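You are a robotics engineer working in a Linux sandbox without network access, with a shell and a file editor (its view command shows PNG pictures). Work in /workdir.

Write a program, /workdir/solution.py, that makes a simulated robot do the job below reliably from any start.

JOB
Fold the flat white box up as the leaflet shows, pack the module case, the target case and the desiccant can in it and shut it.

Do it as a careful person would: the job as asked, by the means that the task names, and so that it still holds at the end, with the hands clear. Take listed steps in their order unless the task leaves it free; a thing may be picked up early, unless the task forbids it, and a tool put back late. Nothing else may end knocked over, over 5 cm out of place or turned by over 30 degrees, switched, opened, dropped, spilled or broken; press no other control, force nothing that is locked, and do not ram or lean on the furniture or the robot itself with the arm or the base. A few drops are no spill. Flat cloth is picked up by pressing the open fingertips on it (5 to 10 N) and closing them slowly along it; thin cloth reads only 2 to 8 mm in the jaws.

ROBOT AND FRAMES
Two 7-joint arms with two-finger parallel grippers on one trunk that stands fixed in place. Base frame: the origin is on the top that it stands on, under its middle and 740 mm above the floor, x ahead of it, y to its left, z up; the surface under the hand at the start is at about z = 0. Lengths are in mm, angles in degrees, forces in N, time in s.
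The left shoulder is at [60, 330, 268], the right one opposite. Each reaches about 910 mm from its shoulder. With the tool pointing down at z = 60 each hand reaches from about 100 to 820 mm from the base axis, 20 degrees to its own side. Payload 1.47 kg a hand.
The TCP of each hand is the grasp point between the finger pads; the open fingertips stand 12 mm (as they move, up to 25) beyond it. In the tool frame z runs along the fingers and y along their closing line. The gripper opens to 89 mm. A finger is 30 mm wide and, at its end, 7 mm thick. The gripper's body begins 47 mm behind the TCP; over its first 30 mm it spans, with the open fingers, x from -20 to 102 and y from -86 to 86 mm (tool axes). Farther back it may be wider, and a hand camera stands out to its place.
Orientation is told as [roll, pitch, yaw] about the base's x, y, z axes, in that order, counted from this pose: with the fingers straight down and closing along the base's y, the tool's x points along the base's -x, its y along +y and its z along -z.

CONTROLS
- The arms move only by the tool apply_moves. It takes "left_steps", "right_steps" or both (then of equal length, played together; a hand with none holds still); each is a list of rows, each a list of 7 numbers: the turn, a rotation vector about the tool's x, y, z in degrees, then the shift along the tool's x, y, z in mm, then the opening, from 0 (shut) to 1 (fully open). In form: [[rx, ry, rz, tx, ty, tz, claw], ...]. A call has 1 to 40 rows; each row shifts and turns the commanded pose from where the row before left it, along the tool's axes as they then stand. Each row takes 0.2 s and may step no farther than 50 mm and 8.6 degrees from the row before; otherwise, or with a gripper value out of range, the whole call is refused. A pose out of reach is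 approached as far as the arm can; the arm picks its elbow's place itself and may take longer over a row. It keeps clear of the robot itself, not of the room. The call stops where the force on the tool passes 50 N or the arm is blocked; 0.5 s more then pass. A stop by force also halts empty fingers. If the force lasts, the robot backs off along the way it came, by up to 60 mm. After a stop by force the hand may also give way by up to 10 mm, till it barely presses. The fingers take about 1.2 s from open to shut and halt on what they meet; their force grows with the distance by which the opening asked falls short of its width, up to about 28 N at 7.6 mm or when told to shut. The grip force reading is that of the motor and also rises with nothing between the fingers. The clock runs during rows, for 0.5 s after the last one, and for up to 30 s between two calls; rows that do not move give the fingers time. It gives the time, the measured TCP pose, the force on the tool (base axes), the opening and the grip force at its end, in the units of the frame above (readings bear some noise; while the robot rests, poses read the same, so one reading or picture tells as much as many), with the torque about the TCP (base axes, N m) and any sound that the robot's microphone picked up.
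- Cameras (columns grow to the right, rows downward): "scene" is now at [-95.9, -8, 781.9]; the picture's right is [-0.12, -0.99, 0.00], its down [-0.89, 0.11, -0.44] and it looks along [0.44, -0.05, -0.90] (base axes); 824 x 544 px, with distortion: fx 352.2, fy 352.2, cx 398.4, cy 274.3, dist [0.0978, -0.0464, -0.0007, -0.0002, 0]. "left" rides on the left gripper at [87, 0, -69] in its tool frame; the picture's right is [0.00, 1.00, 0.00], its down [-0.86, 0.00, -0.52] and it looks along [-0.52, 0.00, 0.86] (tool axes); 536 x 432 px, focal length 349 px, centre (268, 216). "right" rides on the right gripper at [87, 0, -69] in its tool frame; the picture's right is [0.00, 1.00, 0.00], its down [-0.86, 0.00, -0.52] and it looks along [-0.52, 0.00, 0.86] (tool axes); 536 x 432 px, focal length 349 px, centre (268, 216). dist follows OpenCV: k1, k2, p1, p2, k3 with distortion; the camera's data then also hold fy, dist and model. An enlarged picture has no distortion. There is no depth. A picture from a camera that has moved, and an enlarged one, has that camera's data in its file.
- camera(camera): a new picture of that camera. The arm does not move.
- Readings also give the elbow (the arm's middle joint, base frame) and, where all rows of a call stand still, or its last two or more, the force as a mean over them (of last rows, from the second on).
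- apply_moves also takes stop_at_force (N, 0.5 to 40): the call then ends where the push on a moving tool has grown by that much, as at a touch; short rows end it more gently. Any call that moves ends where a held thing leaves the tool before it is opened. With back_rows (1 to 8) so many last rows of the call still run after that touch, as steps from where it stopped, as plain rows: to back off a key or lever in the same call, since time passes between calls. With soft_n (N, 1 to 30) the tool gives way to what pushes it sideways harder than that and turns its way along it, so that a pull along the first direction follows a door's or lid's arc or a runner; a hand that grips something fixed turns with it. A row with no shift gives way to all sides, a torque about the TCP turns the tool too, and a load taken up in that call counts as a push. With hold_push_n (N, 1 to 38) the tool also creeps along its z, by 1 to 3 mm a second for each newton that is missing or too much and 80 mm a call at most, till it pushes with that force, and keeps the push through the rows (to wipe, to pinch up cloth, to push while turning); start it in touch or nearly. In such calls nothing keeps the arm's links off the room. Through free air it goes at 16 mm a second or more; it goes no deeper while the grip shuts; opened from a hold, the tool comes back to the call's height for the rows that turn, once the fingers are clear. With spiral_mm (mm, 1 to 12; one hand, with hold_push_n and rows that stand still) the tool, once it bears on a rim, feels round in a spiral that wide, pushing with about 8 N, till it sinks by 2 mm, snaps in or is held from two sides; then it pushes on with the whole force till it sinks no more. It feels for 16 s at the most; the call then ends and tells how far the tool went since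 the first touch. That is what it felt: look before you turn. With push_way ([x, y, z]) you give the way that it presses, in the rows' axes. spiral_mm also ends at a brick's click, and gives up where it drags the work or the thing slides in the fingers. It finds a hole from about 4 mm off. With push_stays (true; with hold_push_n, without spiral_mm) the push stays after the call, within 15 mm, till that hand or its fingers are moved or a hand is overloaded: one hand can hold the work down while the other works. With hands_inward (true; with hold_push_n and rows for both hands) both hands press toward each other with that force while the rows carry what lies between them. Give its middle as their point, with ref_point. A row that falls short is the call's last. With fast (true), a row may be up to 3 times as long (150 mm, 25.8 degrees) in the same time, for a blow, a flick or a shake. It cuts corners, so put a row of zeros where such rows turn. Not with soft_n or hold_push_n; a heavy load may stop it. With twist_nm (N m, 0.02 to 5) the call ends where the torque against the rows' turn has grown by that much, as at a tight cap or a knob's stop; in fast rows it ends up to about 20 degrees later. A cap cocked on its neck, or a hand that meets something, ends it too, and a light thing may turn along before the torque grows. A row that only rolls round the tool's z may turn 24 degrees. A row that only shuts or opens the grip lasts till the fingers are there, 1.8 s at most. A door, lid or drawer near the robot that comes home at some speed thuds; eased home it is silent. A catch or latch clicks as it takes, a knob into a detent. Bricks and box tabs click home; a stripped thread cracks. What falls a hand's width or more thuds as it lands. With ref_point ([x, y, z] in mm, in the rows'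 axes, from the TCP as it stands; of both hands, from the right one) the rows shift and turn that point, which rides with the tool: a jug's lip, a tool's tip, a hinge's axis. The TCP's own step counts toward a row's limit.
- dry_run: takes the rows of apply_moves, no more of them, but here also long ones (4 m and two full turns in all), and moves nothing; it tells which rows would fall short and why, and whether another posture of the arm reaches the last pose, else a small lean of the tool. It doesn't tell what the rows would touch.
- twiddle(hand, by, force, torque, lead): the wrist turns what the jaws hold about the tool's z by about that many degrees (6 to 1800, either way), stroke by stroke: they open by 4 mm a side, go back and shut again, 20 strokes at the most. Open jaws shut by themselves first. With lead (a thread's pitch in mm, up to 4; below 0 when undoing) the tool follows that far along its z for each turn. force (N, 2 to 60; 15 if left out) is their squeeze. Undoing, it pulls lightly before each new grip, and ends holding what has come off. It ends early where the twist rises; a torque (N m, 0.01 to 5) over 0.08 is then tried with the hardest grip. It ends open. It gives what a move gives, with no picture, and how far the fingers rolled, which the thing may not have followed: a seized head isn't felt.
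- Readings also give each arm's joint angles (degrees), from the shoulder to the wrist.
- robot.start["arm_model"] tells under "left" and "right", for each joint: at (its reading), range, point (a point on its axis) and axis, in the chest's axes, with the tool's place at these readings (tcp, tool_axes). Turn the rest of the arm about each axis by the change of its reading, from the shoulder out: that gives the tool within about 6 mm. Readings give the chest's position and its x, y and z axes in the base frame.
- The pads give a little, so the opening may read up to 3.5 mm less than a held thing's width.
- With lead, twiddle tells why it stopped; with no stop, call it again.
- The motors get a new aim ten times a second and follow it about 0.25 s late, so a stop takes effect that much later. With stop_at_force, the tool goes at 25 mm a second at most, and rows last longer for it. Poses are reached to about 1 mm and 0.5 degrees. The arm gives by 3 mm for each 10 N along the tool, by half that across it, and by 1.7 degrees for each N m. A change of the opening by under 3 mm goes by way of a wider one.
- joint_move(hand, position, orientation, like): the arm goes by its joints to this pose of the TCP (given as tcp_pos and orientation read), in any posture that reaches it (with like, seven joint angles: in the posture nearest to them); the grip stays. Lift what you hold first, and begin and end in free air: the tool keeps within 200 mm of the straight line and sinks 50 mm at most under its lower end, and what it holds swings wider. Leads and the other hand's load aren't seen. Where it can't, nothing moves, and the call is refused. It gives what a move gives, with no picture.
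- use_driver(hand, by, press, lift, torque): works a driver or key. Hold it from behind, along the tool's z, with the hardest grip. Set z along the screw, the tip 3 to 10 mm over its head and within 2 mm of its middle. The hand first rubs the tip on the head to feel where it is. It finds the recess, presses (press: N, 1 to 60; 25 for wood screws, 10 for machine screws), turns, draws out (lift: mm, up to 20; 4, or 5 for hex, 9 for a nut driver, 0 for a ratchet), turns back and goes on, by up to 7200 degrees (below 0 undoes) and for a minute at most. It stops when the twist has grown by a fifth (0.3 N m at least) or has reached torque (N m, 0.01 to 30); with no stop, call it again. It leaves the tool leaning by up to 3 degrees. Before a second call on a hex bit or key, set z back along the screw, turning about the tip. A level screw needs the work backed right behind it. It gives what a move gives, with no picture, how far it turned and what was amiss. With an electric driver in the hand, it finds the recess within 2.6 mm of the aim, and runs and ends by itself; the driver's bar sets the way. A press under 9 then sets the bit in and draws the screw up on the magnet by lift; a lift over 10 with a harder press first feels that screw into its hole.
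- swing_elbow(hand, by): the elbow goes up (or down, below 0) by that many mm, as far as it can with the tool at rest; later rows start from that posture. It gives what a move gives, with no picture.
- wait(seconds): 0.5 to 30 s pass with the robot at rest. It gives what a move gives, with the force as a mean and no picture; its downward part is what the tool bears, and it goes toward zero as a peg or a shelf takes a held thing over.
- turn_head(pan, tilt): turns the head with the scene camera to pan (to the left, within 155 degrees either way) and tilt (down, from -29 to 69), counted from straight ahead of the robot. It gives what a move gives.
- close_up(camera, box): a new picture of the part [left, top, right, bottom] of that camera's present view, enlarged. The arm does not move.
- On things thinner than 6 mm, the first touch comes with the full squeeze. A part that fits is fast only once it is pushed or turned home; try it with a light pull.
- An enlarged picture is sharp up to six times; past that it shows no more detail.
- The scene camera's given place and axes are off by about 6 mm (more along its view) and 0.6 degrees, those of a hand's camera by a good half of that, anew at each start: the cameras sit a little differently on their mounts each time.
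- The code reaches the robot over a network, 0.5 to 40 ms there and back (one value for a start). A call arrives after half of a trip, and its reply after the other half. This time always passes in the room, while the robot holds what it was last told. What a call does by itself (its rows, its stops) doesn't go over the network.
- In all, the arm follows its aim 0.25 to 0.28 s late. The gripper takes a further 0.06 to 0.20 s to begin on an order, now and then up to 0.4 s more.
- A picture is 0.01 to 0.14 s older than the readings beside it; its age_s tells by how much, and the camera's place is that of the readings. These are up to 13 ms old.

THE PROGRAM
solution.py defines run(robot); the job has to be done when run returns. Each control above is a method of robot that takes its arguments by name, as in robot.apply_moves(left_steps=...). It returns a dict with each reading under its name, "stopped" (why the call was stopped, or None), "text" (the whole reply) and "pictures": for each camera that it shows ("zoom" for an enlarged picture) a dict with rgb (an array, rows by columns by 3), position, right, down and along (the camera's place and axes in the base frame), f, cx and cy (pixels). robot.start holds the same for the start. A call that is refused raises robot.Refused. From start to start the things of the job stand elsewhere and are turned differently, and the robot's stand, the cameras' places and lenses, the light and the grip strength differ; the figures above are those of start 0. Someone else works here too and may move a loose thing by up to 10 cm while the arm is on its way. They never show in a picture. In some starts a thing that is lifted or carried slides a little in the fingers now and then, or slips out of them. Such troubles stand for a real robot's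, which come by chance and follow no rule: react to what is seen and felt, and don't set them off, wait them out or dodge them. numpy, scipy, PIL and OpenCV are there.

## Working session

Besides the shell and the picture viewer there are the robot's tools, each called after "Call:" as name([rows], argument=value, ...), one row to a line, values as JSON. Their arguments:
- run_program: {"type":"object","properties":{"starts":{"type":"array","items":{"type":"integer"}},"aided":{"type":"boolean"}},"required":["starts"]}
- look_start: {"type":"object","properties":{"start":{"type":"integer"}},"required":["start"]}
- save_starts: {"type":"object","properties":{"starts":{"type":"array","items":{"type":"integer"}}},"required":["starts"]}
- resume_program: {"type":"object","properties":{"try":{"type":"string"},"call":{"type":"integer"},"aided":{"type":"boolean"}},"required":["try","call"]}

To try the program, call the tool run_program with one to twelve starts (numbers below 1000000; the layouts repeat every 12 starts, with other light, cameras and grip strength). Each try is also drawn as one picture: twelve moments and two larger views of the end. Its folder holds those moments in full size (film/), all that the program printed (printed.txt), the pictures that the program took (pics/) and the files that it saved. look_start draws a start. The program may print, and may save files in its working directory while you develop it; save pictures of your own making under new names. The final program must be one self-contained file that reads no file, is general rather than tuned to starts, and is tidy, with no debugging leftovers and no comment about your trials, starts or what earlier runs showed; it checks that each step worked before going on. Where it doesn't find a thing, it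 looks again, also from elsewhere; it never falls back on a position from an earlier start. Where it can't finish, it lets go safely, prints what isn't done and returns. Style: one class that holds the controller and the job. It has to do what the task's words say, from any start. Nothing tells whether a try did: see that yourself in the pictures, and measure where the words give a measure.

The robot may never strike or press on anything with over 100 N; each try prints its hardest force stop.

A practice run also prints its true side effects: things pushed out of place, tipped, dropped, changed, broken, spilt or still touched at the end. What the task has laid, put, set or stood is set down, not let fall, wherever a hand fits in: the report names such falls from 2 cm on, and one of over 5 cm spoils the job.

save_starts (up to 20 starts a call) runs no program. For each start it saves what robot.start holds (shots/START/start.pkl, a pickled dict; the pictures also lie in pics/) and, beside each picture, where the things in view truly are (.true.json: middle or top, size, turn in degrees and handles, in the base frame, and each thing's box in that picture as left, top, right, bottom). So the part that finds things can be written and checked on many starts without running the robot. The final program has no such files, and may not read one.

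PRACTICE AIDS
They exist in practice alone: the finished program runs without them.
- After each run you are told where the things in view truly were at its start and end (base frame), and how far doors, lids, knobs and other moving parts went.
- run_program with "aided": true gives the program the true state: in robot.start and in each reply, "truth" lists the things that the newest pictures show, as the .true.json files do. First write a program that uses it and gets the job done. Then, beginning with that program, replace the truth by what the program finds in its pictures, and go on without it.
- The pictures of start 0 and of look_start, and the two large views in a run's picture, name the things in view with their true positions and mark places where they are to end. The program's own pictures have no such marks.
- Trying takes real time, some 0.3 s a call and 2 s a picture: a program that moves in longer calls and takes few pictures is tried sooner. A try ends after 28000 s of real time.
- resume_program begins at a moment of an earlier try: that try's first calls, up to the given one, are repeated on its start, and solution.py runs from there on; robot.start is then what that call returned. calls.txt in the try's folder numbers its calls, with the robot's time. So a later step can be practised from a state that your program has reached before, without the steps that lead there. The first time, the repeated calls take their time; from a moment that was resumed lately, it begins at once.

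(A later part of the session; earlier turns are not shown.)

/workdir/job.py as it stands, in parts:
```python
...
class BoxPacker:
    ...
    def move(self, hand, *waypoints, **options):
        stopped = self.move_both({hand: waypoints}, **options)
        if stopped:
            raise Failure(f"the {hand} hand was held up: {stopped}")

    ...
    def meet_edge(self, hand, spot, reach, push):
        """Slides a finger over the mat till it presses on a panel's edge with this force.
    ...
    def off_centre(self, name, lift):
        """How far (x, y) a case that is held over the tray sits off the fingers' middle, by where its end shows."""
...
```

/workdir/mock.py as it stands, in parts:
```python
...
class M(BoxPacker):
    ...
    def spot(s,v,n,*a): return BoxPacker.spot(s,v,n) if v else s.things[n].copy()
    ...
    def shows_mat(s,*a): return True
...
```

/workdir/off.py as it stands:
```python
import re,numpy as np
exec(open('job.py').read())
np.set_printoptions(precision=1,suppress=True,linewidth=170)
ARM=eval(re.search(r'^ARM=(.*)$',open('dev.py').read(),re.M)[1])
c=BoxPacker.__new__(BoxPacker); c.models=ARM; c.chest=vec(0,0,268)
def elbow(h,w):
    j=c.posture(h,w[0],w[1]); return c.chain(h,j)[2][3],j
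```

```bash
cd /workdir && cat p4_rest.py
```

```text
    # ---------------------------------------------------------------- the front wall

    def crease_roll(self):
        """Bends the inner wall up over the front wall's top crease, as a handle to raise the front wall by."""
        hand, spot = "right", self.edge_spot(vec(self.off_middle(), -END - WALL), vec(0, -1), 180)
        for _ in range(TRIES):
            self.hold_blank("left", 26)
            self.lift_panel(hand, spot, ROLL_LIFT)
            self.travel(hand, spot(50, 4), 0)
            self.move(hand, *[spot(*point) for point in ROLL_PUSH], step=3)
            self.note("low", hand)
            if self.resistance(hand, spot) > 2:
                self.flat_front = False
                self.dwell(4)
                return self.move(hand, spot(25, 20), spot(30, 60), step=10)
        raise Failure("the inner wall did not bend")

    def off_middle(self):
        """How far from its middle the front wall is worked on, for the right wrist to keep clear of its base."""
        return np.clip(255 - self.box[0], 0, 25)

    def lift_front(self):
        """Takes the inner wall between the fingers and draws the front wall up by it."""
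        hand = "right"

        def held(angle, width=0.0):
            b, z = vec(-END, CARD / 2) + WALL * unit(180 - angle) + 16 * unit(90 - angle / 4.5)
            return self.at(0, b, z, tool(180, 0, angle / 4.5), width)

        self.hold_blank("left", 26)
        self.travel(hand, self.at(0, -121, 56, tool(180), 50), 0)
        self.move(hand, held(0, 50), step=10)
        self.grip(hand, 5)
        self.pinch(hand, CARD + 1, "the inner wall", 4)
        self.move(hand, *map(held, (20, 40, 60, 76)), step=4, angle=2)
        self.note("raise", hand, "left")
        self.dwell(2)
        self.move(hand, held(55), step=6)
        self.grip(hand, 50)
        self.move(hand, self.at(0, -100, 76, tool(180), 50), step=10)
        self.note("raised")

    def raise_front(self):
        """Pushes the front wall upright till it springs back no farther than to where the mat shows under it."""
        hand, spot = "right", self.edge_spot(vec(0, -END), vec(0, -1), 180)
        for _ in range(2):
            self.hold_blank("left", 26)
            self.travel(hand, spot(WALL + 12, 70), 0)
            felt = self.push_over(hand, spot, 96, 5)
            self.park(hand, 0)
            self.check_in_place()
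            seen = self.shows_mat(self.snapshot(hand), (-50, -END - 9, 0), (50, -END - 9, 0))
            self.note(f"front {felt} {seen}")
            if felt and seen:
                return
        if not felt:
            raise Failure("the front wall would not come up")

    def astride(self, far, near):
        """The waypoint that puts the fingertips' outer edges at these two (a, z) over the back ears."""
        span, (a, z) = vec(*far) - near, (vec(*far) + near) / 2
        return self.at(a, EAR + 5, z, tool(270, -heading(span)), min(OPEN, np.linalg.norm(span) - 2 * PLATE))

    def hold_sides(self):
        """Presses both back ears down, one after the other, which draws the sides upright."""
        hand = "left"
        self.travel(hand, self.astride((55, 56), (-46, 62)))
        self.move(hand, self.astride((55, 40), (-46, 46)), step=5)
        self.move(hand, self.astride((47, 31), (-53.7, 41)), step=2)
        self.note("first", hand)
        self.move(hand, self.astride((47, 31), (-53.7, 39)), self.astride((47, 31), (-46, 30.5)), step=0.8)
        self.note("second", hand)
        self.move(hand, *[self.aim[hand]] * 3, hold_push_n=5, push_stays=True)
        self.note("held", hand)
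        if self.where(hand)[2] < 22:
            raise Failure("the fingers missed the back ears")

    def outer_pad(self, b, z, lean, width):
        """The waypoint with the tip of the front-side finger's pad at (b, z), the wrist leaning to the front."""
        return self.at(self.off_middle(), b, z, tool(180, 0, -lean), width, (0, width / 2))

    def roll_in(self):
        """Rolls the inner wall over the front ears and ends with both walls between the fingers."""
        hand, outer = "right", self.outer_pad
        self.travel(hand, outer(-150, 50, 8, 33))
        self.unpin("left")
        self.hold_sides()
        self.move(hand, outer(-128, 47, 20, 33), step=8, angle=4)
        self.move(hand, outer(-117, 45, 25, 33), outer(-97, 30, 25, 33), outer(-85, 31, 25, 33),
                  outer(-84, 29, 12, 31), outer(-83, 26, 0, 28), step=3, angle=2.5)
        self.note("rolling", hand)
        self.move(hand, outer(-83, 20, 0, 23), outer(-83, 15, 0, 19), outer(-83, 7, 0, 22), step=1.5)
        self.pinch(hand, 20, "the rolled wall", 12)

    def lock_front(self):
        """Rolls the inner wall in and draws it on till its tabs drop into their slots."""
        hand = "right"
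        self.raise_front()
        self.roll_in()
        self.grip("left", 50)
        self.unpin("left")
        self.pin("left", self.off_middle(), 25, tool(180, 0, 20), 30)
        for _ in range(9):
            self.move(hand, self.shifted(hand, self.axes @ vec(0, -3, 0.7)), step=1)
            if self.state[hand + "_width"] < 11:
                break
        self.note(f"pull {_}", hand)
        self.move(hand, self.pose(hand) + (0.0,), step=4)
        self.grip(hand, 30)
        self.dwell(1.5)
        self.move(hand, self.shifted(hand, 50 * UP))
        self.unpin("left")
        self.park("left")
        if not self.shows_mat(self.locate(), (-50, -END - 9, RIM), (50, -END - 9, RIM)):
            raise Failure("the front wall did not lock")
        self.tray = True

    # ---------------------------------------------------------------- the lid

    def hold_front(self, x, y, z=26.0):
        """Takes the tray by its front wall, down to this height, slides it square to (x, y) and keeps hold of it."""
        hand = "right"
        self.travel(hand, self.at(0, -EAR, 55, tool(180), 30), 80)
        self.check_in_place()
        if self.feel(hand, self.at(0, -EAR, z, tool(180), 30), force=5, step=5):
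            raise Failure("the fingers did not go over the front wall")
        self.pinch(hand, 3 * CARD, "the front wall")
        self.box = vec(x, y, 0)
        self.move(hand, self.at(0, -EAR, z + 0.5, tool(180)), step=8, angle=3)
        self.note("slid", hand)

    def let_go(self):
        self.grip("right", 30)
        self.move("right", self.shifted("right", 45 * UP))

    def slide_tray(self, x, y):
        """Sees to it that the tray stands square at (x, y), and gives a view of it there."""
        for _ in range(4):
            if np.linalg.norm(self.box[:2] - (x, y)) > 12 or abs(heading(self.axes[:, 0])) > 4:
                self.hold_front(x, y)
                self.let_go()
            view = self.locate()
            if np.linalg.norm(self.box[:2] - (x, y)) <= 12 and abs(heading(self.axes[:, 0])) <= 4:
                return view
        raise Failure("the tray could not be slid into place")

    def crease_back(self):
        """Tips the tray up over its back crease while the lid lies on the table."""
        hand = "right"

        def tipped(angle):
            place = vec(0, END, CARD / 2) + turn("x", -angle) @ vec(0, -EAR - END, 6)
            return self.at(*place, tool(180, 0, angle + min(3, angle / 3)))

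        self.hold_front(*self.work[:2] + LID_SHIFT, 8)
        self.move(hand, *map(tipped, (3, 6, 10, 14, 18, 22, 26, 32, 40, 46, 52, 58)), step=7, angle=3)
        self.note("tipped", hand)
        self.dwell(4)
        self.move(hand, *map(tipped, range(54, -1, -6)), step=12, angle=4)
        self.note("back", hand)
        if self.state[hand + "_width"] < 2 * CARD:
            raise Failure("the tray slipped from the fingers")
        self.let_go()

    def fetch_lid(self, overbend=False):
        """Hooks the rear finger behind the leaning lid and draws it upright."""
        hand = "left"

        def pad(angle, out, rise):
            b, z = LID_TOP * unit(angle) + (END + out, rise)
            return self.at(45, b, z, tool(180), 50, (0, -25))

        if not self.holder:
            self.slide_tray(*self.work[:2] + LID_SHIFT)
            self.pin("right", 0, 10, tool(180, 0, -21), 28)
        self.press("right", 28)
        self.travel(hand, pad(22, 8, -15), 190)
        self.move(hand, *[pad(angle, 2, -15) for angle in range(25, 90, 8)], step=14)
        if overbend:
            self.move(hand, pad(98, 2, -15), step=10)
            self.dwell(4)
            self.move(hand, pad(89, 2, -15), step=10)
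        self.note("fetched", hand)

    def behind_lid(self, a, z, width=50.0):
        return self.at(a, LID_PLANE + 1.5, z, tool(180), width, (0, -width / 2))

    def bend_wing(self, side):
        """Pinches a flat wing and turns it in."""
        hand = "left"

        def held(angle, width=0.0):
            spin = turn("z", -side * angle)
            return self.at(*(vec(side * WING, LID_PLANE, 160) + spin @ vec(23 * side, 0, 0)), spin @ tool(180), width)

        self.fetch_lid(overbend=side > 0)
        beside = [self.behind_lid(side * a, z) for a, z in ((68, 207), (82, 185), (92, 160), (105.5, 160))]
        self.move(hand, *beside, step=12)
        self.move(hand, held(0, 6), step=4)
        self.pinch(hand, CARD, "the wing")
        self.move(hand, *map(held, np.linspace(14, 100, 7)), angle=6)
        self.note("twist", hand)
        self.flat_wings.remove(side)
        self.dwell(4)
        self.move(hand, held(85), held(65), angle=6)
        self.grip(hand, 25)
        self.move(hand, self.shifted(hand, 50 * UP))

    def fold_wing(self, side):
        """Doubles a wing right over onto the lid, so that it springs back to a little more than square."""
        hand = "left"

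        def astride(rear, front, z):
            span = vec(*front) - (rear, 0)
            width = np.linalg.norm(span)
            axes = tool(180 + side * (90 - heading(span)))
            return self.at(side * (WING + rear), LID_PLANE + 1.5, z, axes, width, (-side * HALF_FINGER, -width / 2))

        if side in self.flat_wings:
            self.bend_wing(side)
        self.fetch_lid()
        self.move(hand, astride(-22, (20, 38), 207), step=12)
        self.move(hand, astride(-12, (28, 35), 190), astride(-10, (30, 32), 160), step=6)
        round_tip = (-10, (23, 16)), (-12, (5, 15)), (-17, (-7, 20)), (-25, (-22, 22)), (-32, (-32, 22))
        for rear, front in round_tip:
            self.move(hand, astride(rear, front, 160), step=2, angle=4)
            self.note("round", hand)
        self.move(hand, astride(-26, (-26, 10), 160), step=1.5)
        self.pinch(hand, 2 * CARD + 1, "the doubled wing")
        self.dwell(4)
        self.move(hand, astride(-16, (-14, 50), 160), step=3)
        self.move(hand, astride(-26, (-26, 50), 207), astride(-26, (-26, 50), 235), step=10)
        self.park(hand, 250)
        self.unpin("right")

    def bend_flap(self):
        hand = "left"

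        def held(wall, lid, lean, width=0.0):
            b, z = vec(END, CARD / 2) + WALL * unit(wall) + LID * unit(wall + lid) + 6 * unit(90 + lean)
            return self.at(30, b, z, tool(180, 0, -lean), width, (0, min(0, (CARD - width) / 2)))

        self.fetch_lid()
        self.move(hand, self.behind_lid(30, 207), self.behind_lid(30, 199), step=12)
        self.move(hand, held(83, 7, 0, 6), step=4)
        self.pinch(hand, CARD, "the flap")
        self.move(hand, held(69, 7, 10), held(55, 7, 21), held(41, 7, 32), held(28, 5, 44), step=10)
        self.note("flap", hand)
        self.dwell(4)
        if self.state[hand + "_width"] < 1:
            raise Failure("the flap slipped from the fingers")
        self.move(hand, held(40, 3, 17), step=10)
        self.grip(hand, 40)
        self.move(hand, self.shifted(hand, -45 * self.aim[hand][1][:, 2]))
        self.park(hand, 200)
        self.unpin("right")
```

```bash
cd /workdir && cat p5_pack.py p6_shut.py p7_run.py; cat mock.py; cat dev.py; cat mk2.sh
```

```text
    # ---------------------------------------------------------------- the things

    def find(self, name):
        """Looks for the thing where it last was, and then all over the table."""
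        base = self.shoulder("right")[:2]
        out = self.things[name][:2] - base + (30, 0)
        above = base + out * np.clip(np.linalg.norm(out), 290, 450) / np.linalg.norm(out)
        for spot in [(*above, 300, 180 + heading(out) / 2)] + SURVEY[1:] + SURVEY[:1]:
            pose = self.spot(self.look_from(*spot), name)
            if pose is not None:
                self.things[name] = pose
                return
            self.give_way()
        raise Failure(f"the {name} was not found")

    def grasp(self, name, yaw, lean, lift=0.0):
        """The waypoint with the open fingers round the thing, or so far above it; lean is toward the camera."""
        axes, width = turn("z", yaw) @ tool(0, -lean), THINGS[name]["size"][1]
        tips = vec(*self.things[name][:2], 5.5 + 13.5 * abs(unit(lean)[1]) + lift)
        return tips - tip_length(width) * axes[:, 2], axes, width + 22

    def approach(self, name):
        """The yaw and the lean at which the hand has the most room to take the thing."""
        room, choices = self.room(but=name), []
        for spin, lean in product(range(0, 360, 15 if name == "desiccant can" else 180), (0, 10, -10, -20, -30)):
            yaw = self.things[name][2] + spin
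            place, axes, width = waypoint = self.grasp(name, yaw, lean)
            fingers = placed(rectangle(2 * HALF_FINGER, width + 2 * BAR), (*self.things[name][:2], yaw))
            housing = place + np.array([(-55, 0, -100), (0, -70, -50), (0, 70, -50)]) @ axes.T
            gap = min(self.margin("right", waypoint)[0], room[cells(fingers)].min() + 20,
                      min(self.leaflet[cells(housing[:, :2])]) + 15, 2 * self.off_wall(waypoint), 25)
            choices.append((gap - (0.1 * lean if lean >= 0 else 5 - 0.2 * lean), spin, lean))
        self.note(f"approach {name} {self.things[name]} {np.array(max(choices))}")
        return max(choices)[1:]

    def draw_out(self, name):
        """Hooks the leaning fingers behind a thing that lies too near the wall to be taken, and draws it forward."""
        hand, pose, (length, width, height) = "right", self.things[name], THINGS[name]["size"]
        away = turn("z", np.clip(pose[2] % 180 - 90, -45, 45) * (length > width))
        axes = away @ tool(90, -35)
        edge = vec(*pose[:2], height + 14) + away[:, 0] * width / 2 - tip_length(0) * axes[:, 2]
        self.travel(hand, (edge - 5 * away[:, 0], axes, 0.0), 120)
        if self.feel(hand, (edge + 26 * away[:, 0], axes, 0.0)):
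            self.note("wall", hand)
            self.move(hand, self.shifted(hand, -1.5 * away[:, 0]))
        self.feel(hand, self.shifted(hand, -26 * UP), force=3)
        self.note("hooked", hand)
        self.feel(hand, self.shifted(hand, UP - 60 * away[:, 0]), force=15, step=5)
        self.move(hand, self.shifted(hand, -40 * axes[:, 2] + 15 * away[:, 0]))

    def pick(self, name):
        """Takes the thing, after a last look from close above it, and gives the hand's yaw and lean."""
        hand = "right"
        for looks in range(5):
            spin, lean = self.approach(name)
            yaw = self.things[name][2] + spin
            if self.off_wall(self.grasp(name, yaw, lean)) < 0:
                self.draw_out(name)
            else:
                self.travel(hand, self.grasp(name, yaw, lean, 60), 120)
                pose = self.spot(self.snapshot(hand), name)
                pose = self.things[name] if pose is None and looks else pose
                if pose is not None and np.linalg.norm(pose[:2] - self.things[name][:2]) < 20:
                    if name != "desiccant can":
                        yaw += (pose[2] - yaw + 90) % 180 - 90
                    self.things[name] = pose
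                    self.move(hand, self.grasp(name, yaw, lean, 45), step=12)
                    if not self.feel(hand, self.grasp(name, yaw, lean), force=4, step=4):
                        self.pinch(hand, THINGS[name]["size"][1] - 1, "the " + name, 4)
                        self.load = name, pose, yaw, lean
                        return yaw, lean
            self.find(name)
        raise Failure(f"the {name} could not be taken")

    def off_centre(self, name, lift):
        """How far (x, y) a case that is held over the tray sits off the fingers' middle, by where its end shows."""
        length, width, _ = THINGS[name]["size"]
        way, steps = -unit(self.things[name][2]), np.arange(-22, 80)
        points = raised(self.things[name][:2] + steps[:, None] * way, lift)
        red, _, blue = self.sample(self.snapshot("right"), "rgb", points).T + 1
        pale = np.log(red * red / blue)
        ends = steps[:-4][pale[4:] - pale[:-4] > 0.8]
        self.note(f"ends {ends}")
        return way * np.clip(ends[-1] - length / 2, -length / 2, length / 2) if len(ends) and length > width else 0

    def set_down(self, name, yaw, lean, floor=0.0):
        """Lowers the thing till it stands at its place, and lets go."""
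        hand = "right"
        self.move(hand, self.grasp(name, yaw, lean, floor + 12)[:2] + (0.0,), step=8, laden=True)
        self.feel(hand, self.grasp(name, yaw, lean, floor - 5)[:2] + (0.0,))
        self.note("set", hand)
        self.load = None
        self.grip(hand, THINGS[name]["size"][1] + 9)
        self.move(hand, self.shifted(hand, 55 * UP))

    def free_place(self, points, wish, room, allowed=True):
        """The place nearest to the wish at which a thing with this outline has room."""
        places = TABLE[::2, ::2][np.broadcast_to(allowed, TABLE.shape[:2])[::2, ::2]]
        places = places[np.linalg.norm(places - wish, axis=1) < 400]
        lack = np.maximum(0, -room[cells(places[:, None] + points)].min(1))
        return places[np.argmin(np.linalg.norm(places - wish, axis=1) + 20 * lack)]

    def set_aside(self, name):
        """Moves the thing to a free place that is out of the way and easy to reach."""
        yaw, lean = self.pick(name)
        pose, (length, width, _) = self.things[name], THINGS[name]["size"]
        base = self.shoulder("right")[:2]
        handy = (np.linalg.norm(TABLE - base, axis=2) > 275) & (TABLE[..., 0] > 200) & (self.leaflet > 90)
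        corners = placed(rectangle(length, width), (0, 0, pose[2]))
        points = np.linspace(corners, np.roll(corners, 1, axis=0), 5).reshape(-1, 2)
        room = np.minimum(self.room(but=name) - 22, self.work_room() - 20)
        place = self.free_place(points, base + 300 * unit(heading(pose[:2] - base)), room, handy)
        swing = heading(place - base) - heading(pose[:2] - base)
        self.things[name], yaw = vec(*place, pose[2] + swing), yaw + swing
        self.note(f"aside {place}")
        goal = self.grasp(name, yaw, lean, 33)[:2] + (0.0,)
        self.travel("right", goal, goal[0][2], laden=True)
        self.set_down(name, yaw, lean)

    def work_room(self):
        """For each cell of the table, how far it is from the room that the folding takes."""
        return distance_to(covered(placed(rectangle(290, 510) + (0, 65), self.work)))

    def clear_space(self):
        """Chooses the work place and takes the things to be packed out of it."""
        points = np.vstack([along_edges(*both(FRONT_EDGE + SIDE_EDGE + LID_EDGE))[0][::4],
                            [(150, 0), (132, -110), (132, 110), (-15, -184), (5, -184), (25, -184), (42, -184)]])
        self.work = vec(*self.free_place(points, WORK, distance_to(self.taken) - 5), 0)
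        self.note(f"work {self.work}")
        for name in THINGS:
            if self.work_room()[self.footprint(name)].min() < 5:
                self.set_aside(name)

    def packed(self, view, name):
        """Whether the view shows the thing lying on the tray's floor, clear of the ways of the wings and the flap."""
        pose = self.spot(view, name, CARD)
        if pose is None:
            return False
        self.things[name] = pose
        corners = (placed(rectangle(*THINGS[name]["size"][:2]), pose) - self.box[:2]) @ self.axes[:2, :2]
        self.note(f"{name} at {corners.mean(0)} {pose[2]:.0f}")
        return np.all(np.abs(corners - (0, 6)) < (78, 71))

    def put_in(self, name):
        hand, base = "right", self.shoulder("right")[:2]

        def bring(place, turned, lift):
            self.things[name] = vec(*place, turned)
            goal = self.grasp(name, turned, lean, lift)[:2] + (0.0,)
            self.travel(hand, goal, goal[0][2], laden=True)

        self.placed.discard(name)
        if self.approach(name)[1] < 0:
            self.set_aside(name)
        yaw, lean = self.pick(name)
        square, home = self.box[2] + 90, placed(THINGS[name]["home"], self.box)
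        if np.linalg.norm(self.things[name][:2] - self.box[:2]) > 170:
            bring(base + 290 * unit(heading(self.things[name][:2] - base)), yaw, 33)
            bring(placed((36, -170), self.box), square, 33)
        bring(home, square, 57)
        self.check_in_place()
        bring(home - self.off_centre(name, 57), square, 57)
        self.set_down(name, square, lean, CARD)
        self.placed.add(name)

    def pack(self):
        for _ in range(len(THINGS) + 3):
            view = self.slide_tray(*PACKING)
            missing = [name for name in THINGS if not (self.packed(view, name) and name in self.placed)]
            if not missing:
                return
            self.put_in(missing[0])
        raise Failure(f"the {missing[0]} does not lie in the tray")

    # ---------------------------------------------------------------- shutting

    def shut(self):
        back, front = "left", "right"

        def behind(angle):
            b, z = (WALL + LID) * unit(angle) + (END + BAR + 2, -20)
            return self.at(45, b, z, tool(180))

        def on_lid(gap, along, lean=0.0, width=0.0, a=0.0):
            b, z = vec(END, WALL + CARD / 2) + along * unit(180 - gap) + CARD / 2 * unit(90 - gap)
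            return self.at(a, b, z, tool(180, 0, lean), width, (0, width / 2 + PLATE * (gap > lean)))

        def astride(lean, b=84.5):
            return self.at(0, b, 31, tool(180, 0, lean), OPEN, (0, -OPEN / 2))

        def guide(b, z=49.5, lean=10.0):
            return self.at(15, b, z, tool(90, 0, -lean), 0, (-HALF_FINGER, 0))

        self.pack()
        self.hold_front(*PACKING)
        self.park(back)
        self.travel(back, behind(28), 190)
        self.move(back, *map(behind, range(32, 90, 8)), step=12)
        self.note("upright", back)
        self.move(back, on_lid(80, 130, 5, a=45), on_lid(70, 130, 12, a=45), on_lid(62, 130, 16, a=45), step=8)
        self.note("broken", back)
        self.grip(front, 20)
        self.move(front, self.at(0, -EAR, 48, tool(180), 20), self.at(0, -120, 55, tool(180, 0, -10)), step=10)
        self.travel(front, guide(-95, 20, 20), 70)
        self.move(front, guide(-83.5, 20, 20), step=4)
        self.note("stop", front)
        for gap in (52, 45, 38):
            self.move(back, on_lid(gap, 130, 16, a=gap - 20), step=8)
            self.note("over", back)
        self.move(back, on_lid(28, 90, 18, 50), on_lid(20, 66, 22, OPEN), astride(19, 95), step=8)
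        self.move(back, astride(18.5), step=3)
        self.note("backed", back)
        self.move(front, guide(-100, 30, 20), guide(-105), step=8)
        for b in (-75, -64):
            self.move(front, guide(b), step=3)
            self.note("guide", front, back)
        for lean in (15, 13, 11):
            self.move(back, astride(lean), angle=1)
            self.note("tuck", front, back)
        if self.force(back)[2] > 18:
            raise Failure("the lid does not go down")
        for b in (-68, -72, -85):
            self.move(front, guide(b), step=3)
            self.note("off", front, back)
        self.move(front, guide(-85, 76), guide(-40, 76), step=12)
        self.move(front, guide(-40, 56), step=4)
        self.note("second", front, back)
        self.move(back, self.shifted(back, 40 * UP + 15 * self.axes[:, 1]), step=8)
        self.move(front, guide(-40, 47), step=1.5)
        self.note("down", front)
        self.dwell(6)
        self.move(front, guide(-40, 70), step=6)
        self.park(back)
        self.check_shut()

    def check_shut(self):
        """Makes sure that the mat shows close before and behind the box, and close over the front of its lid."""
        above = self.locate()
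        aslant = self.look_from(*self.above_box(55, -40), 150)
        self.park("right")
        ends_clear = [self.shows_mat(above, (-50, b, RIM), (50, b, RIM)) for b in (-END - 7, END + 13)]
        lid_down = self.shows_mat(aslant, (-WING, -68, RIM + 10), (-WING, -45, RIM + 10))
        self.note(f"shut {ends_clear} {lid_down}")
        if not (all(ends_clear) and lid_down):
            raise Failure("the lid does not stay down with its flap inside")

    # ---------------------------------------------------------------- the job

    def withdraw(self):
        """Puts back what is being carried, lets go of everything and brings both hands clear."""
        self.holder = None
        self.settle(*HANDS)
        if self.load and self.state["right_width"] > 15:
            name, pose, yaw, lean = self.load
            self.things[name] = pose
            with suppress(Failure):
                self.travel("right", self.grasp(name, yaw, lean, 33)[:2] + (0.0,), 78)
                self.set_down(name, yaw, lean)
        self.load = None
        for hand in HANDS:
            with suppress(Failure):
                if 1 < self.state[hand + "_width"] < 70:
                    self.grip(hand, self.state[hand + "_width"] + 16)
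                self.move(hand, self.shifted(hand, 45 * UP), step=12)
        for hand in 2 * sorted(HANDS, key=lambda h: -self.aim[h][0][0]):
            with suppress(Failure):
                self.park(hand, self.aim[hand][0][2])

    def attempt(self, step, *args):
        """Does a step; if it goes wrong, lets go, finds the box again and begins the step anew."""
        for tried in range(TRIES):
            try:
                if tried and self.work is not None:
                    self.locate()
                return step(*args)
            except (Failure, self.robot.Refused) as trouble:
                self.note(f"TROUBLE {str(trouble)[:90]}", *HANDS)
                self.withdraw()
                if tried == TRIES - 1:
                    raise Failure(str(trouble)) from trouble

    def run(self):
        stages = {
            "finding the box and the things to pack": [(self.survey,), (self.clear_space,)],
            "folding the sides up": [(self.fold_sides,)],
            "folding the ears in": [(self.fold_ears, 1), (self.fold_ears, -1)],
            "raising the front wall": [(self.crease_roll,), (self.lift_front,)],
            "locking the front wall": [(self.lock_front,)],
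            "raising the lid": [(self.crease_back,)],
            "folding the wings and the flap": [(self.fold_wing, 1), (self.fold_wing, -1), (self.bend_flap,)],
            "packing": [(self.pack,)],
            "shutting the box": [(self.shut,)],
        }
        for done, steps in enumerate(stages.values()):
            try:
                for step in steps:
                    self.attempt(*step)
            except Failure as trouble:
                print(f"Stopped because {trouble}. Not done: {', '.join(list(stages)[done:])}.")
                return
        print("The box is folded, packed and shut.")

from off import *
from see0 import truth
import pickle,sys,inspect
def jac(c,h,q):
    tcp,now,P,H=c.chain(h,q); return tcp,now,P,np.vstack([np.cross(H,tcp-P).T,300*H.T])
def ik(c,h,q,place,axes):
    q=q.copy()
    for _ in range(6):
        tcp,now,P,J=jac(c,h,q); e=np.r_[place-tcp,300*Rotation.from_matrix(axes@now.T).as_rotvec()]
        d=np.degrees(J.T@np.linalg.solve(J@J.T+25*np.eye(6),e)); q+=d
        if abs(d).max()<1.5: break
    return q
class Fake:
    def swing_elbow(s,hand,by):
        h=hand; q=s.q[h]; z0=z=s.c.chain(h,q)[2][3][2]; s.swings+=1; s.t+=2
        for _ in range(60):
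            if z>=z0+by: break
            n=np.linalg.svd(jac(s.c,h,q)[3])[2][-1]
            z2,k=max((s.c.chain(h,q+k*n)[2][3][2],k) for k in(3,-3))
            if z2<z+.03: break
            q=ik(s.c,h,q+k*n,*s.p[h]); z=s.c.chain(h,q)[2][3][2]
        s.q[h]=q; return s.rep()
    class Refused(Exception): pass
    def __init__(s):
        s.p={'left':(vec(387,61,341),tool(0)),'right':(vec(467,-461,327),tool(0))}; s.w={h:89 for h in HANDS}; s.q={h:vec(*ARM[h]['at']) for h in HANDS}; s.swings=0; s.J3={h:[] for h in HANDS}; s.start=s.rep(); s.start.update({'arm_model':ARM,'chest position':[0,0,268]}); s.worst={}; s.t=0; s.n=0; s.B={}; s.held={}
    def rep(s):
        r=dict(stopped=None,text='heard: click')
        for h in HANDS: r.update({h+'_tcp_pos':list(s.p[h][0]),h+'_orientation':Rotation.from_matrix(s.p[h][1]@DOWN).as_euler('xyz',degrees=True),h+'_width':s.w[h],h+'_force':[0,0,30],h+'_joint angles':list(s.q[h])})
        return r
    def apply_moves(s,left_steps=None,right_steps=None,**k):
        S={h:r for h,r in zip(HANDS,(left_steps,right_steps)) if r}; s.n+=1; s.t+=.5
        where='/'.join([f.function for f in inspect.stack(0)[1:] if f.function not in('call','move','move_both','travel','<module>','attempt','<lambda>','run')][:2][::-1])
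        for i in range(len(next(iter(S.values())))):
            s.t+=.2
            for h in S:
                r=vec(*S[h][i]); p,A=s.p[h]; assert np.linalg.norm(r[:3])<8.6 and np.linalg.norm(r[3:6])<50
                s.p[h]=(p+A@r[3:6],A@Rotation.from_rotvec(r[:3],degrees=True).as_matrix()); s.w[h]=r[6]*89 if r[6]>0 or not s.held.get(h) else s.w[h]; s.held[h]=s.held.get(h) and r[6]==0
                q=ik(s.c,h,s.q[h],*s.p[h]); v=abs(q-s.q[h])[:6].max(); s.q[h]=q; s.J3[h].append(q[2])
                if s.p[h][0][2]<70 and 7-v<min(0,s.worst.get((where,h[0],'speed'),(0,))[0]): s.worst[where,h[0],'speed']=(round(7-v),s.p[h][0].round())
            if s.c.leaflet is None: continue
            for h in HANDS:
                if h in s.B and np.abs(s.B[h][0]-s.p[h][0]).max()+200*np.abs(s.B[h][1]-s.p[h][1]).max()<12: continue
                p,A=s.p[h]; w=(p,A,0); s.c.posture=lambda *a:s.q[h]; e,b=s.c.body(h,w); del s.c.posture; q=s.q[h]; s.B[h]=(p,A,b); wr=p-WRIST*A[:,2]-s.c.shoulder(h); W=s.w[h]/2
                pts=p+np.array([(102,0,-62),(-55,0,-100)]+[(x,y*q,z) for q in(1,-1) for x,y,z in((15,W+6,24),(-15,W+6,24),(0,W+13,16),(0,W+42,-50))])@A.T
                m=dict(elbow=420-e[1],J4=174-q[3],J3=55-abs(q[2]),mast=cdist(b,MAST).min()-80,stop=170-abs(q[6]),leaf=min(s.c.leaflet[cells(pts[:,:2])]+8+.5*pts[:,2]))
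                if len(s.B)==2: m['arms']=cdist(s.B['left'][2],s.B['right'][2]).min()-120
                for u,v in m.items():
                    key=(where,h[0],u)
                    if v<min(0,s.worst.get(key,(0,))[0]): s.worst[key]=(round(v),p.round())
        return s.rep()
    def wait(s,seconds): s.t+=seconds; return s.rep()
    def joint_move(s,hand,position,orientation,like): s.q[hand]=vec(*like); s.p[hand]=(vec(*position),turn('xyz',orientation)@DOWN); return s.rep()
class M(BoxPacker):
    def note(s,*a): pass
    def snapshot(s,h): return None
    def survey(s):
        for h,p,A in (("left", ASIDE, tool(PARK["left"][1])), ("right", (400, -380, 340), tool(180))): s.jump(h,vec(*p),A)
        for p in SURVEY[4::-1]: s.look_from(*p)
        V=[]
        for p in pickle.load(open(f'runs/051_start{s.k}/P.pkl','rb')):
            s.call=lambda *a,**k:{'pictures':{p['hand']:p}}; V.append(BoxPacker.snapshot(s,p['hand']))
        del s.call
        s.box,_=BoxPacker.fit_box(s,V[4:],truth(s.k)[0],True); s.things={n:s.spot_in(V[1:5],n) for n in THINGS}
        if s.k==3: s.things['desiccant can']=vec(185,-421,0)
        s.chart(V); s.calibrate('right',[])
    def search_box(s,v): return s.box
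    def fit_box(s,v,p,calibrate=False): return s.box,1
    def check_in_place(s): pass
    def expect(s,*a): pass
    def spot(s,v,n,*a): return BoxPacker.spot(s,v,n) if v else s.things[n].copy()
    def pinch(s,h,t,*a): s.grip(h,0); s.robot.w[h]=s.state[h+'_width']=t; s.robot.held[h]=True
    def attempt(s,f,*a): return f(*a)
    def feel(s,h,w,force=2,step=1): s.move(h,w,step=min(5,step)); return force==2
    def force(s,h): return vec(*5*unit(heading(s.aim[h][0][:2]-s.box[:2])),30)
    def ear_angle(s,*a): return 80
    def resistance(s,h,spot): return 19
    def press(s,h,*a): s.holder=h
    def shows_mat(s,*a): return True
exec(open('mock_st.py').read())
for k in map(int,sys.argv[1:]):
    r=Fake(); c=r.c=M(r); c.k=k; stage(c)
    print(k,'calls',r.n,'t',round(r.t),'swings',r.swings,[(h,round(min(v)),round(max(v))) for h,v in r.J3.items()])
    for key,v in r.worst.items():
        if v[0]<-1: print('   ',*key,*v)
import builtins,pickle,zlib,base64,traceback
np.set_printoptions(precision=1,suppress=True,linewidth=170)
_log=open('log.txt','w')
def log(*a,**k): builtins.print(*a,**k,file=_log,flush=True)
AB={'left side':'LS','right side':'RS','left front ear':'LF','right front ear':'RF','left back ear':'LB','right back ear':'RB','front wall':'FW','wall top':'WT','inner wall':'IW','back wall':'BW','lid':'LID','left lid wing':'LW','right lid wing':'RW','lid flap':'FL'}
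ARM={'left': {'at': [32.08, -10.85, 6.61, 109.83, 1.21, 80.94, -141.62], 'range': [[-175.0, 175.0], [-116.0, 118.0], [-175.0, 175.0], [-3.0, 181.0], [-175.0, 175.0], [-95.0, 178.0], [-175.0, 175.0]], 'point': [[60.0, 330.0, 0.0], [60.0, 330.0, 0.0], [13.3, 359.3, 287.8], [53.4, 327.0, 297.6], [327.1, 108.1, 320.3], [327.1, 108.1, 320.3], [386.7, 60.9, 223.3]], 'axis': [[0.0, 0.0, -1.0], [0.5312, 0.8473, 0.0], [0.1595, -0.1, -0.9821], [0.6234, 0.7816, 0.0217], [-0.7742, 0.6131, 0.1572], [0.6209, 0.7839, 0.0008], [-0.0007, -0.0005, 1.0]], 'slides': [False, False, False, False, False, False, False], 'tcp': [386.9, 61.0, 73.5], 'tool_axes': [[-1.0, 0.0, -0.0007], [0.0, 1.0, 0.0005], [0.0007, 0.0005, -1.0]]}, 'right': {'at': [-64.3, -13.72, 41.06, 111.21, 9.11, 79.35, 154.26], 'range': [[-175.0, 175.0], [-116.0, 118.0], [-175.0, 175.0], [-3.0, 181.0], [-175.0, 175.0], [-95.0, 178.0], [-175.0, 175.0]], 'point': [[60.0, -330.0, 0.0], [60.0, -330.0, 0.0], [29.9, -267.4, 284.7], [77.6, -287.1, 294.1], [398.8, -428.5, 306.0], [398.8, -428.5, 306.0], [467.3, -461.5, 209.0]], 'axis': [[0.0, 0.0, 1.0], [0.9011, 0.4337, 0.0], [-0.1028, 0.2137, 0.9715], [0.4027, 0.902, -0.1557], [0.8851, -0.4271, -0.1848], [0.4346, 0.9006, -0.0001], [-0.0001, -0.0001, -1.0]], 'slides': [False, False, False, False, False, False, False], 'tcp': [467.3, -461.5, 59.2], 'tool_axes': [[-1.0, 0.0003, 0.0001], [0.0003, 1.0, -0.0001], [-0.0001, -0.0001, -1.0]]}}
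DEV={'left':0,'right':0}
class Dev(BoxPacker):
    show=list(AB.values())
    def __init__(s,robot,n=0):
        s.n=n; s.truth=robot.start.get('truth') or []
        robot.start.setdefault('arm_model',ARM); robot.start.setdefault('chest position',[0,0,268])
        super().__init__(robot)
        for h in HANDS:
            if s.state[h+'_finger_force']>10: s.aim[h]=s.aim[h][:2]+(0.0,)
    def call(s,name,**k):
        old=s.state
        try: r=super().call(name,**k)
        except s.robot.Refused as e: log('REFUSED',name,e); raise
        pass; s.n+=1; s.truth=r.get('truth') or s.truth
        x=[l for l in r['text'].split('\n') if l.strip() and not l.startswith(('left_','right_','time_s','chest','head pan','left joints allow','right joints allow','stops so far'))]
        if 'left_elbow' in r and name!='camera':
            if r['left_elbow'][1]>418: log(f'  <{s.n}> ELBOW',r['left_elbow'])
            for h in HANDS:
                d=np.linalg.norm(s.body(h,s.pose(h)+(0,))[0]-r[h+'_elbow'])
                if abs(d-DEV[h])>70 or name=='swing_elbow' and h==k['hand']: DEV[h]=d; log(f'  <{s.n}> swing {h} {d:.0f}',s.pose(h)[0],r[h+'_joint angles'],*((f"by {k['by']:.0f} from J3 {old[h+'_joint angles'][2]} {r['time_s']-old['time_s']:.1f}s",s.pose(h)[0]-s.aim[h][0]) if name=='swing_elbow' else ()))
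        if x and name not in('camera','close_up') and 'as was asked' not in x[0]: log(f'  <{s.n}>',' | '.join(x).replace('(the readings are from after the stop); the commanded pose is now the measured one','')[:200])
        return r
    def move_both(s,paths,*a,**k):
        r=super().move_both(paths,*a,**k)
        if r and 'short' in r: log(f'  <{s.n}> SHORT',[(h,s.pose(h)[0]-paths[h][-1][0],s.state[h+'_joint angles']) for h in paths])
        return r
    def parts(s):
        T={t['name'][15:]:t for t in s.truth if t['name'].startswith('flat')}
        if 'back wall' not in T and 'lid' in T and s.box is not None:
            p=s.axes.T@(vec(*T['lid']['pivot'])-vec(*s.box[:2],0)); T['back wall']={'now':heading((p[1]-END,p[2]-1.6))}
        return T
    def note(s,tag,*hands):
        T=s.parts()
        log(f"[{s.n} {s.state['time_s']:.0f}s] {tag}",*[f"{h[0]} at{s.where(h)} F{s.axes.T@s.force(h)} w{s.state[h+'_width']}" for h in hands if s.box is not None],*(['|',' '.join(f"{a}={T[k]['now']:.0f}" for k,a in AB.items() if k in T and abs(T[k]['now'])>1.5 and a in s.show),*[a+'?' for k,a in AB.items() if k not in T and a in s.show],*(([int(x) for x in T['']['centre']],T['']['yaw'],T['']['tilt']) if '' in T else ())] if T else []))
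    def snap(s,tag='',b=30,size=230):
        if not hasattr(s,'scene'): s.scene=s.robot.start['pictures'].get('scene') or s.call('camera',camera='scene')['pictures']['scene']
        c=s.scene; d=vec(*s.box[:2],0)+s.axes@vec(0,b,30)-c['position']; z=d@c['along']
        x,y=c['cx']+c['f']*(d@c['right'])/z,c['cy']+c['f']*(d@c['down'])/z; r=c['f']*size/z
        s.call('close_up',camera='scene',box=[int(max(0,x-r)),int(max(0,y-r*.66)),int(min(824,x+r)),int(min(544,y+r*.66))]); s.note('snap '+tag)
    def attempt(s,step,*a,**k):
        s.save(); s.note(f"STEP {getattr(step,'__name__','')} {a}"); return super().attempt(step,*a,**k)
    def save(s):
        d={k:v for k,v in s.__dict__.items() if k not in('robot','state','truth','scene','leaflet')}
        d['t']=s.state['time_s']
        if s.leaflet is not None: d['leaflet']=s.leaflet<0
        open(f'state_{s.n}.z','wb').write(zlib.compress(pickle.dumps(d)))
    def restore(s,texts):
        D=[pickle.loads(zlib.decompress(base64.b64decode(t))) for t in texts]
        s.__dict__.update(min(D,key=lambda d:abs(d.get('t',s.state['time_s'])-s.state['time_s'])*10+sum(np.linalg.norm(d['aim'][h][0]-d['bias'][h]-s.state[h+'_tcp_pos']) for h in HANDS)))
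        if s.leaflet is not None: s.leaflet=distance_to(s.leaflet)
def run(robot):
    c=Dev(robot)
    if STATES and robot.start['time_s']>1: c.restore(STATES)
    try: stage(c)
    except Failure as e: log('FAIL',e)
    except Exception: log(traceback.format_exc())
    c.save(); log('END',c.n)
#!/bin/bash
# ./mk2.sh [runs/NNN_startK/state_N.z ...]  -> dev solution.py (with saved controller states for resumes; the nearest one is taken)
cd /workdir; cat p[0-7]_*.py > job.py; cat job.py dev.py st.py > solution.py; echo "STATES=[]" >> solution.py
for f in "$@"; do echo "STATES.append('$(base64 -w0 $f)')" >> solution.py; done; python3 -m py_compile solution.py; date +%T
```

```bash
cd /workdir && cat mock_st.py; python3 - <<'E'
s=open('mock.py').read()
if 'off_centre' not in s:
    s=s.replace("    def shows_mat(s,*a): return True\n","    def shows_mat(s,*a): return True\n    def off_centre(s,*a): return 0\n    def meet_edge(s,h,spot,reach,push): s.move(h,spot(reach+5,0)); return reach-8,.4\n")
    s=s.replace("-s.box[:2])),30)","-s.box[:2])),10)")
    open('mock.py','w').write(s)
E
./mk2.sh; time timeout 500 python3 mock.py 4 3
```

```text
def stage(c): c.run()
23:02:49
Stopped because the module case could not be taken. Not done: packing, shutting the box.
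4 calls 448 t 909 swings 32 [('left', -17, 82), ('right', -47, 57)]
    lift_panel/meet_edge l mast -2 [107. -42.  24.]
    raise_side/push_over l mast -3 [106. -42.  26.]
    hold_blank/pin r speed -5 [255. -17.  38.]
    fold_ears/fold_ear l J3 -9 [125. 110.  76.]
    hold_blank/park r speed -12 [255. -17.  59.]
    hold_blank/pin l speed -4 [255.  49.  38.]
    roll_in/hold_sides l speed -17 [255.  49.  67.]
    lock_front/pin l speed -3 [255.  49.  38.]
    lock_front/park l speed -16 [255.  49.  69.]
    fetch_lid/pin r speed -6 [256. -68.  38.]
    bend_wing/fetch_lid l J3 -4 [301.   4. 229.]
    fold_wing/bend_wing l J3 -10 [173.  -5. 184.]
    fold_wing/bend_wing l arms -12 [335.  -5. 184.]
    fold_wing/fetch_lid l J3 -6 [301.   4. 229.]
    stage/fold_wing l J3 -24 [357.  17. 183.]
    fold_wing/park l J3 -3 [327.  28. 257.]
    locate/look_from r speed -19 [256. -68.  67.]
    stage/fold_wing l arms -20 [155.  14. 200.]
    stage/bend_flap l J3 -27 [286. 152. 134.]
    slide_tray/hold_front r speed -16 [256. -68.  59.]
    pick/draw_out r speed -7 [ 604. -381.   54.]
    pick/draw_out r J3 -2 [ 565. -384.   62.]
The box is folded, packed and shut.
3 calls 536 t 991 swings 28 [('left', -17, 82), ('right', -48, 29)]
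    lift_panel/meet_edge l mast -2 [107. -42.  24.]
    raise_side/push_over l mast -3 [106. -42.  26.]
    hold_blank/pin r speed -5 [255. -17.  38.]
    fold_ears/fold_ear l J3 -9 [125. 110.  76.]
    hold_blank/park r speed -13 [255. -17.  59.]
    hold_blank/pin l speed -4 [255.  49.  38.]
    roll_in/hold_sides l speed -17 [255.  49.  67.]
    lock_front/pin l speed -3 [255.  49.  38.]
    lock_front/park l speed -16 [255.  49.  69.]
    fetch_lid/pin r speed -6 [256. -68.  38.]
    bend_wing/fetch_lid l J3 -4 [301.   4. 229.]
    fold_wing/bend_wing l J3 -10 [173.  -5. 184.]
    fold_wing/bend_wing l arms -15 [335.  -5. 184.]
    fold_wing/fetch_lid l J3 -6 [301.   4. 229.]
    stage/fold_wing l J3 -24 [357.  17. 183.]
    fold_wing/park l J3 -3 [327.  28. 257.]
    locate/look_from r speed -19 [256. -68.  67.]
    stage/fold_wing l arms -8 [155.  14. 200.]
    stage/bend_flap l J3 -27 [286. 152. 134.]
    slide_tray/hold_front r speed -16 [256. -68.  59.]
    put_in/set_aside r speed -2 [ 231. -326.   65.]
    stage/shut r speed -6 [ 270. -123.   55.]
real	0m25.833s
user	0m24.980s
sys	0m0.875s
```

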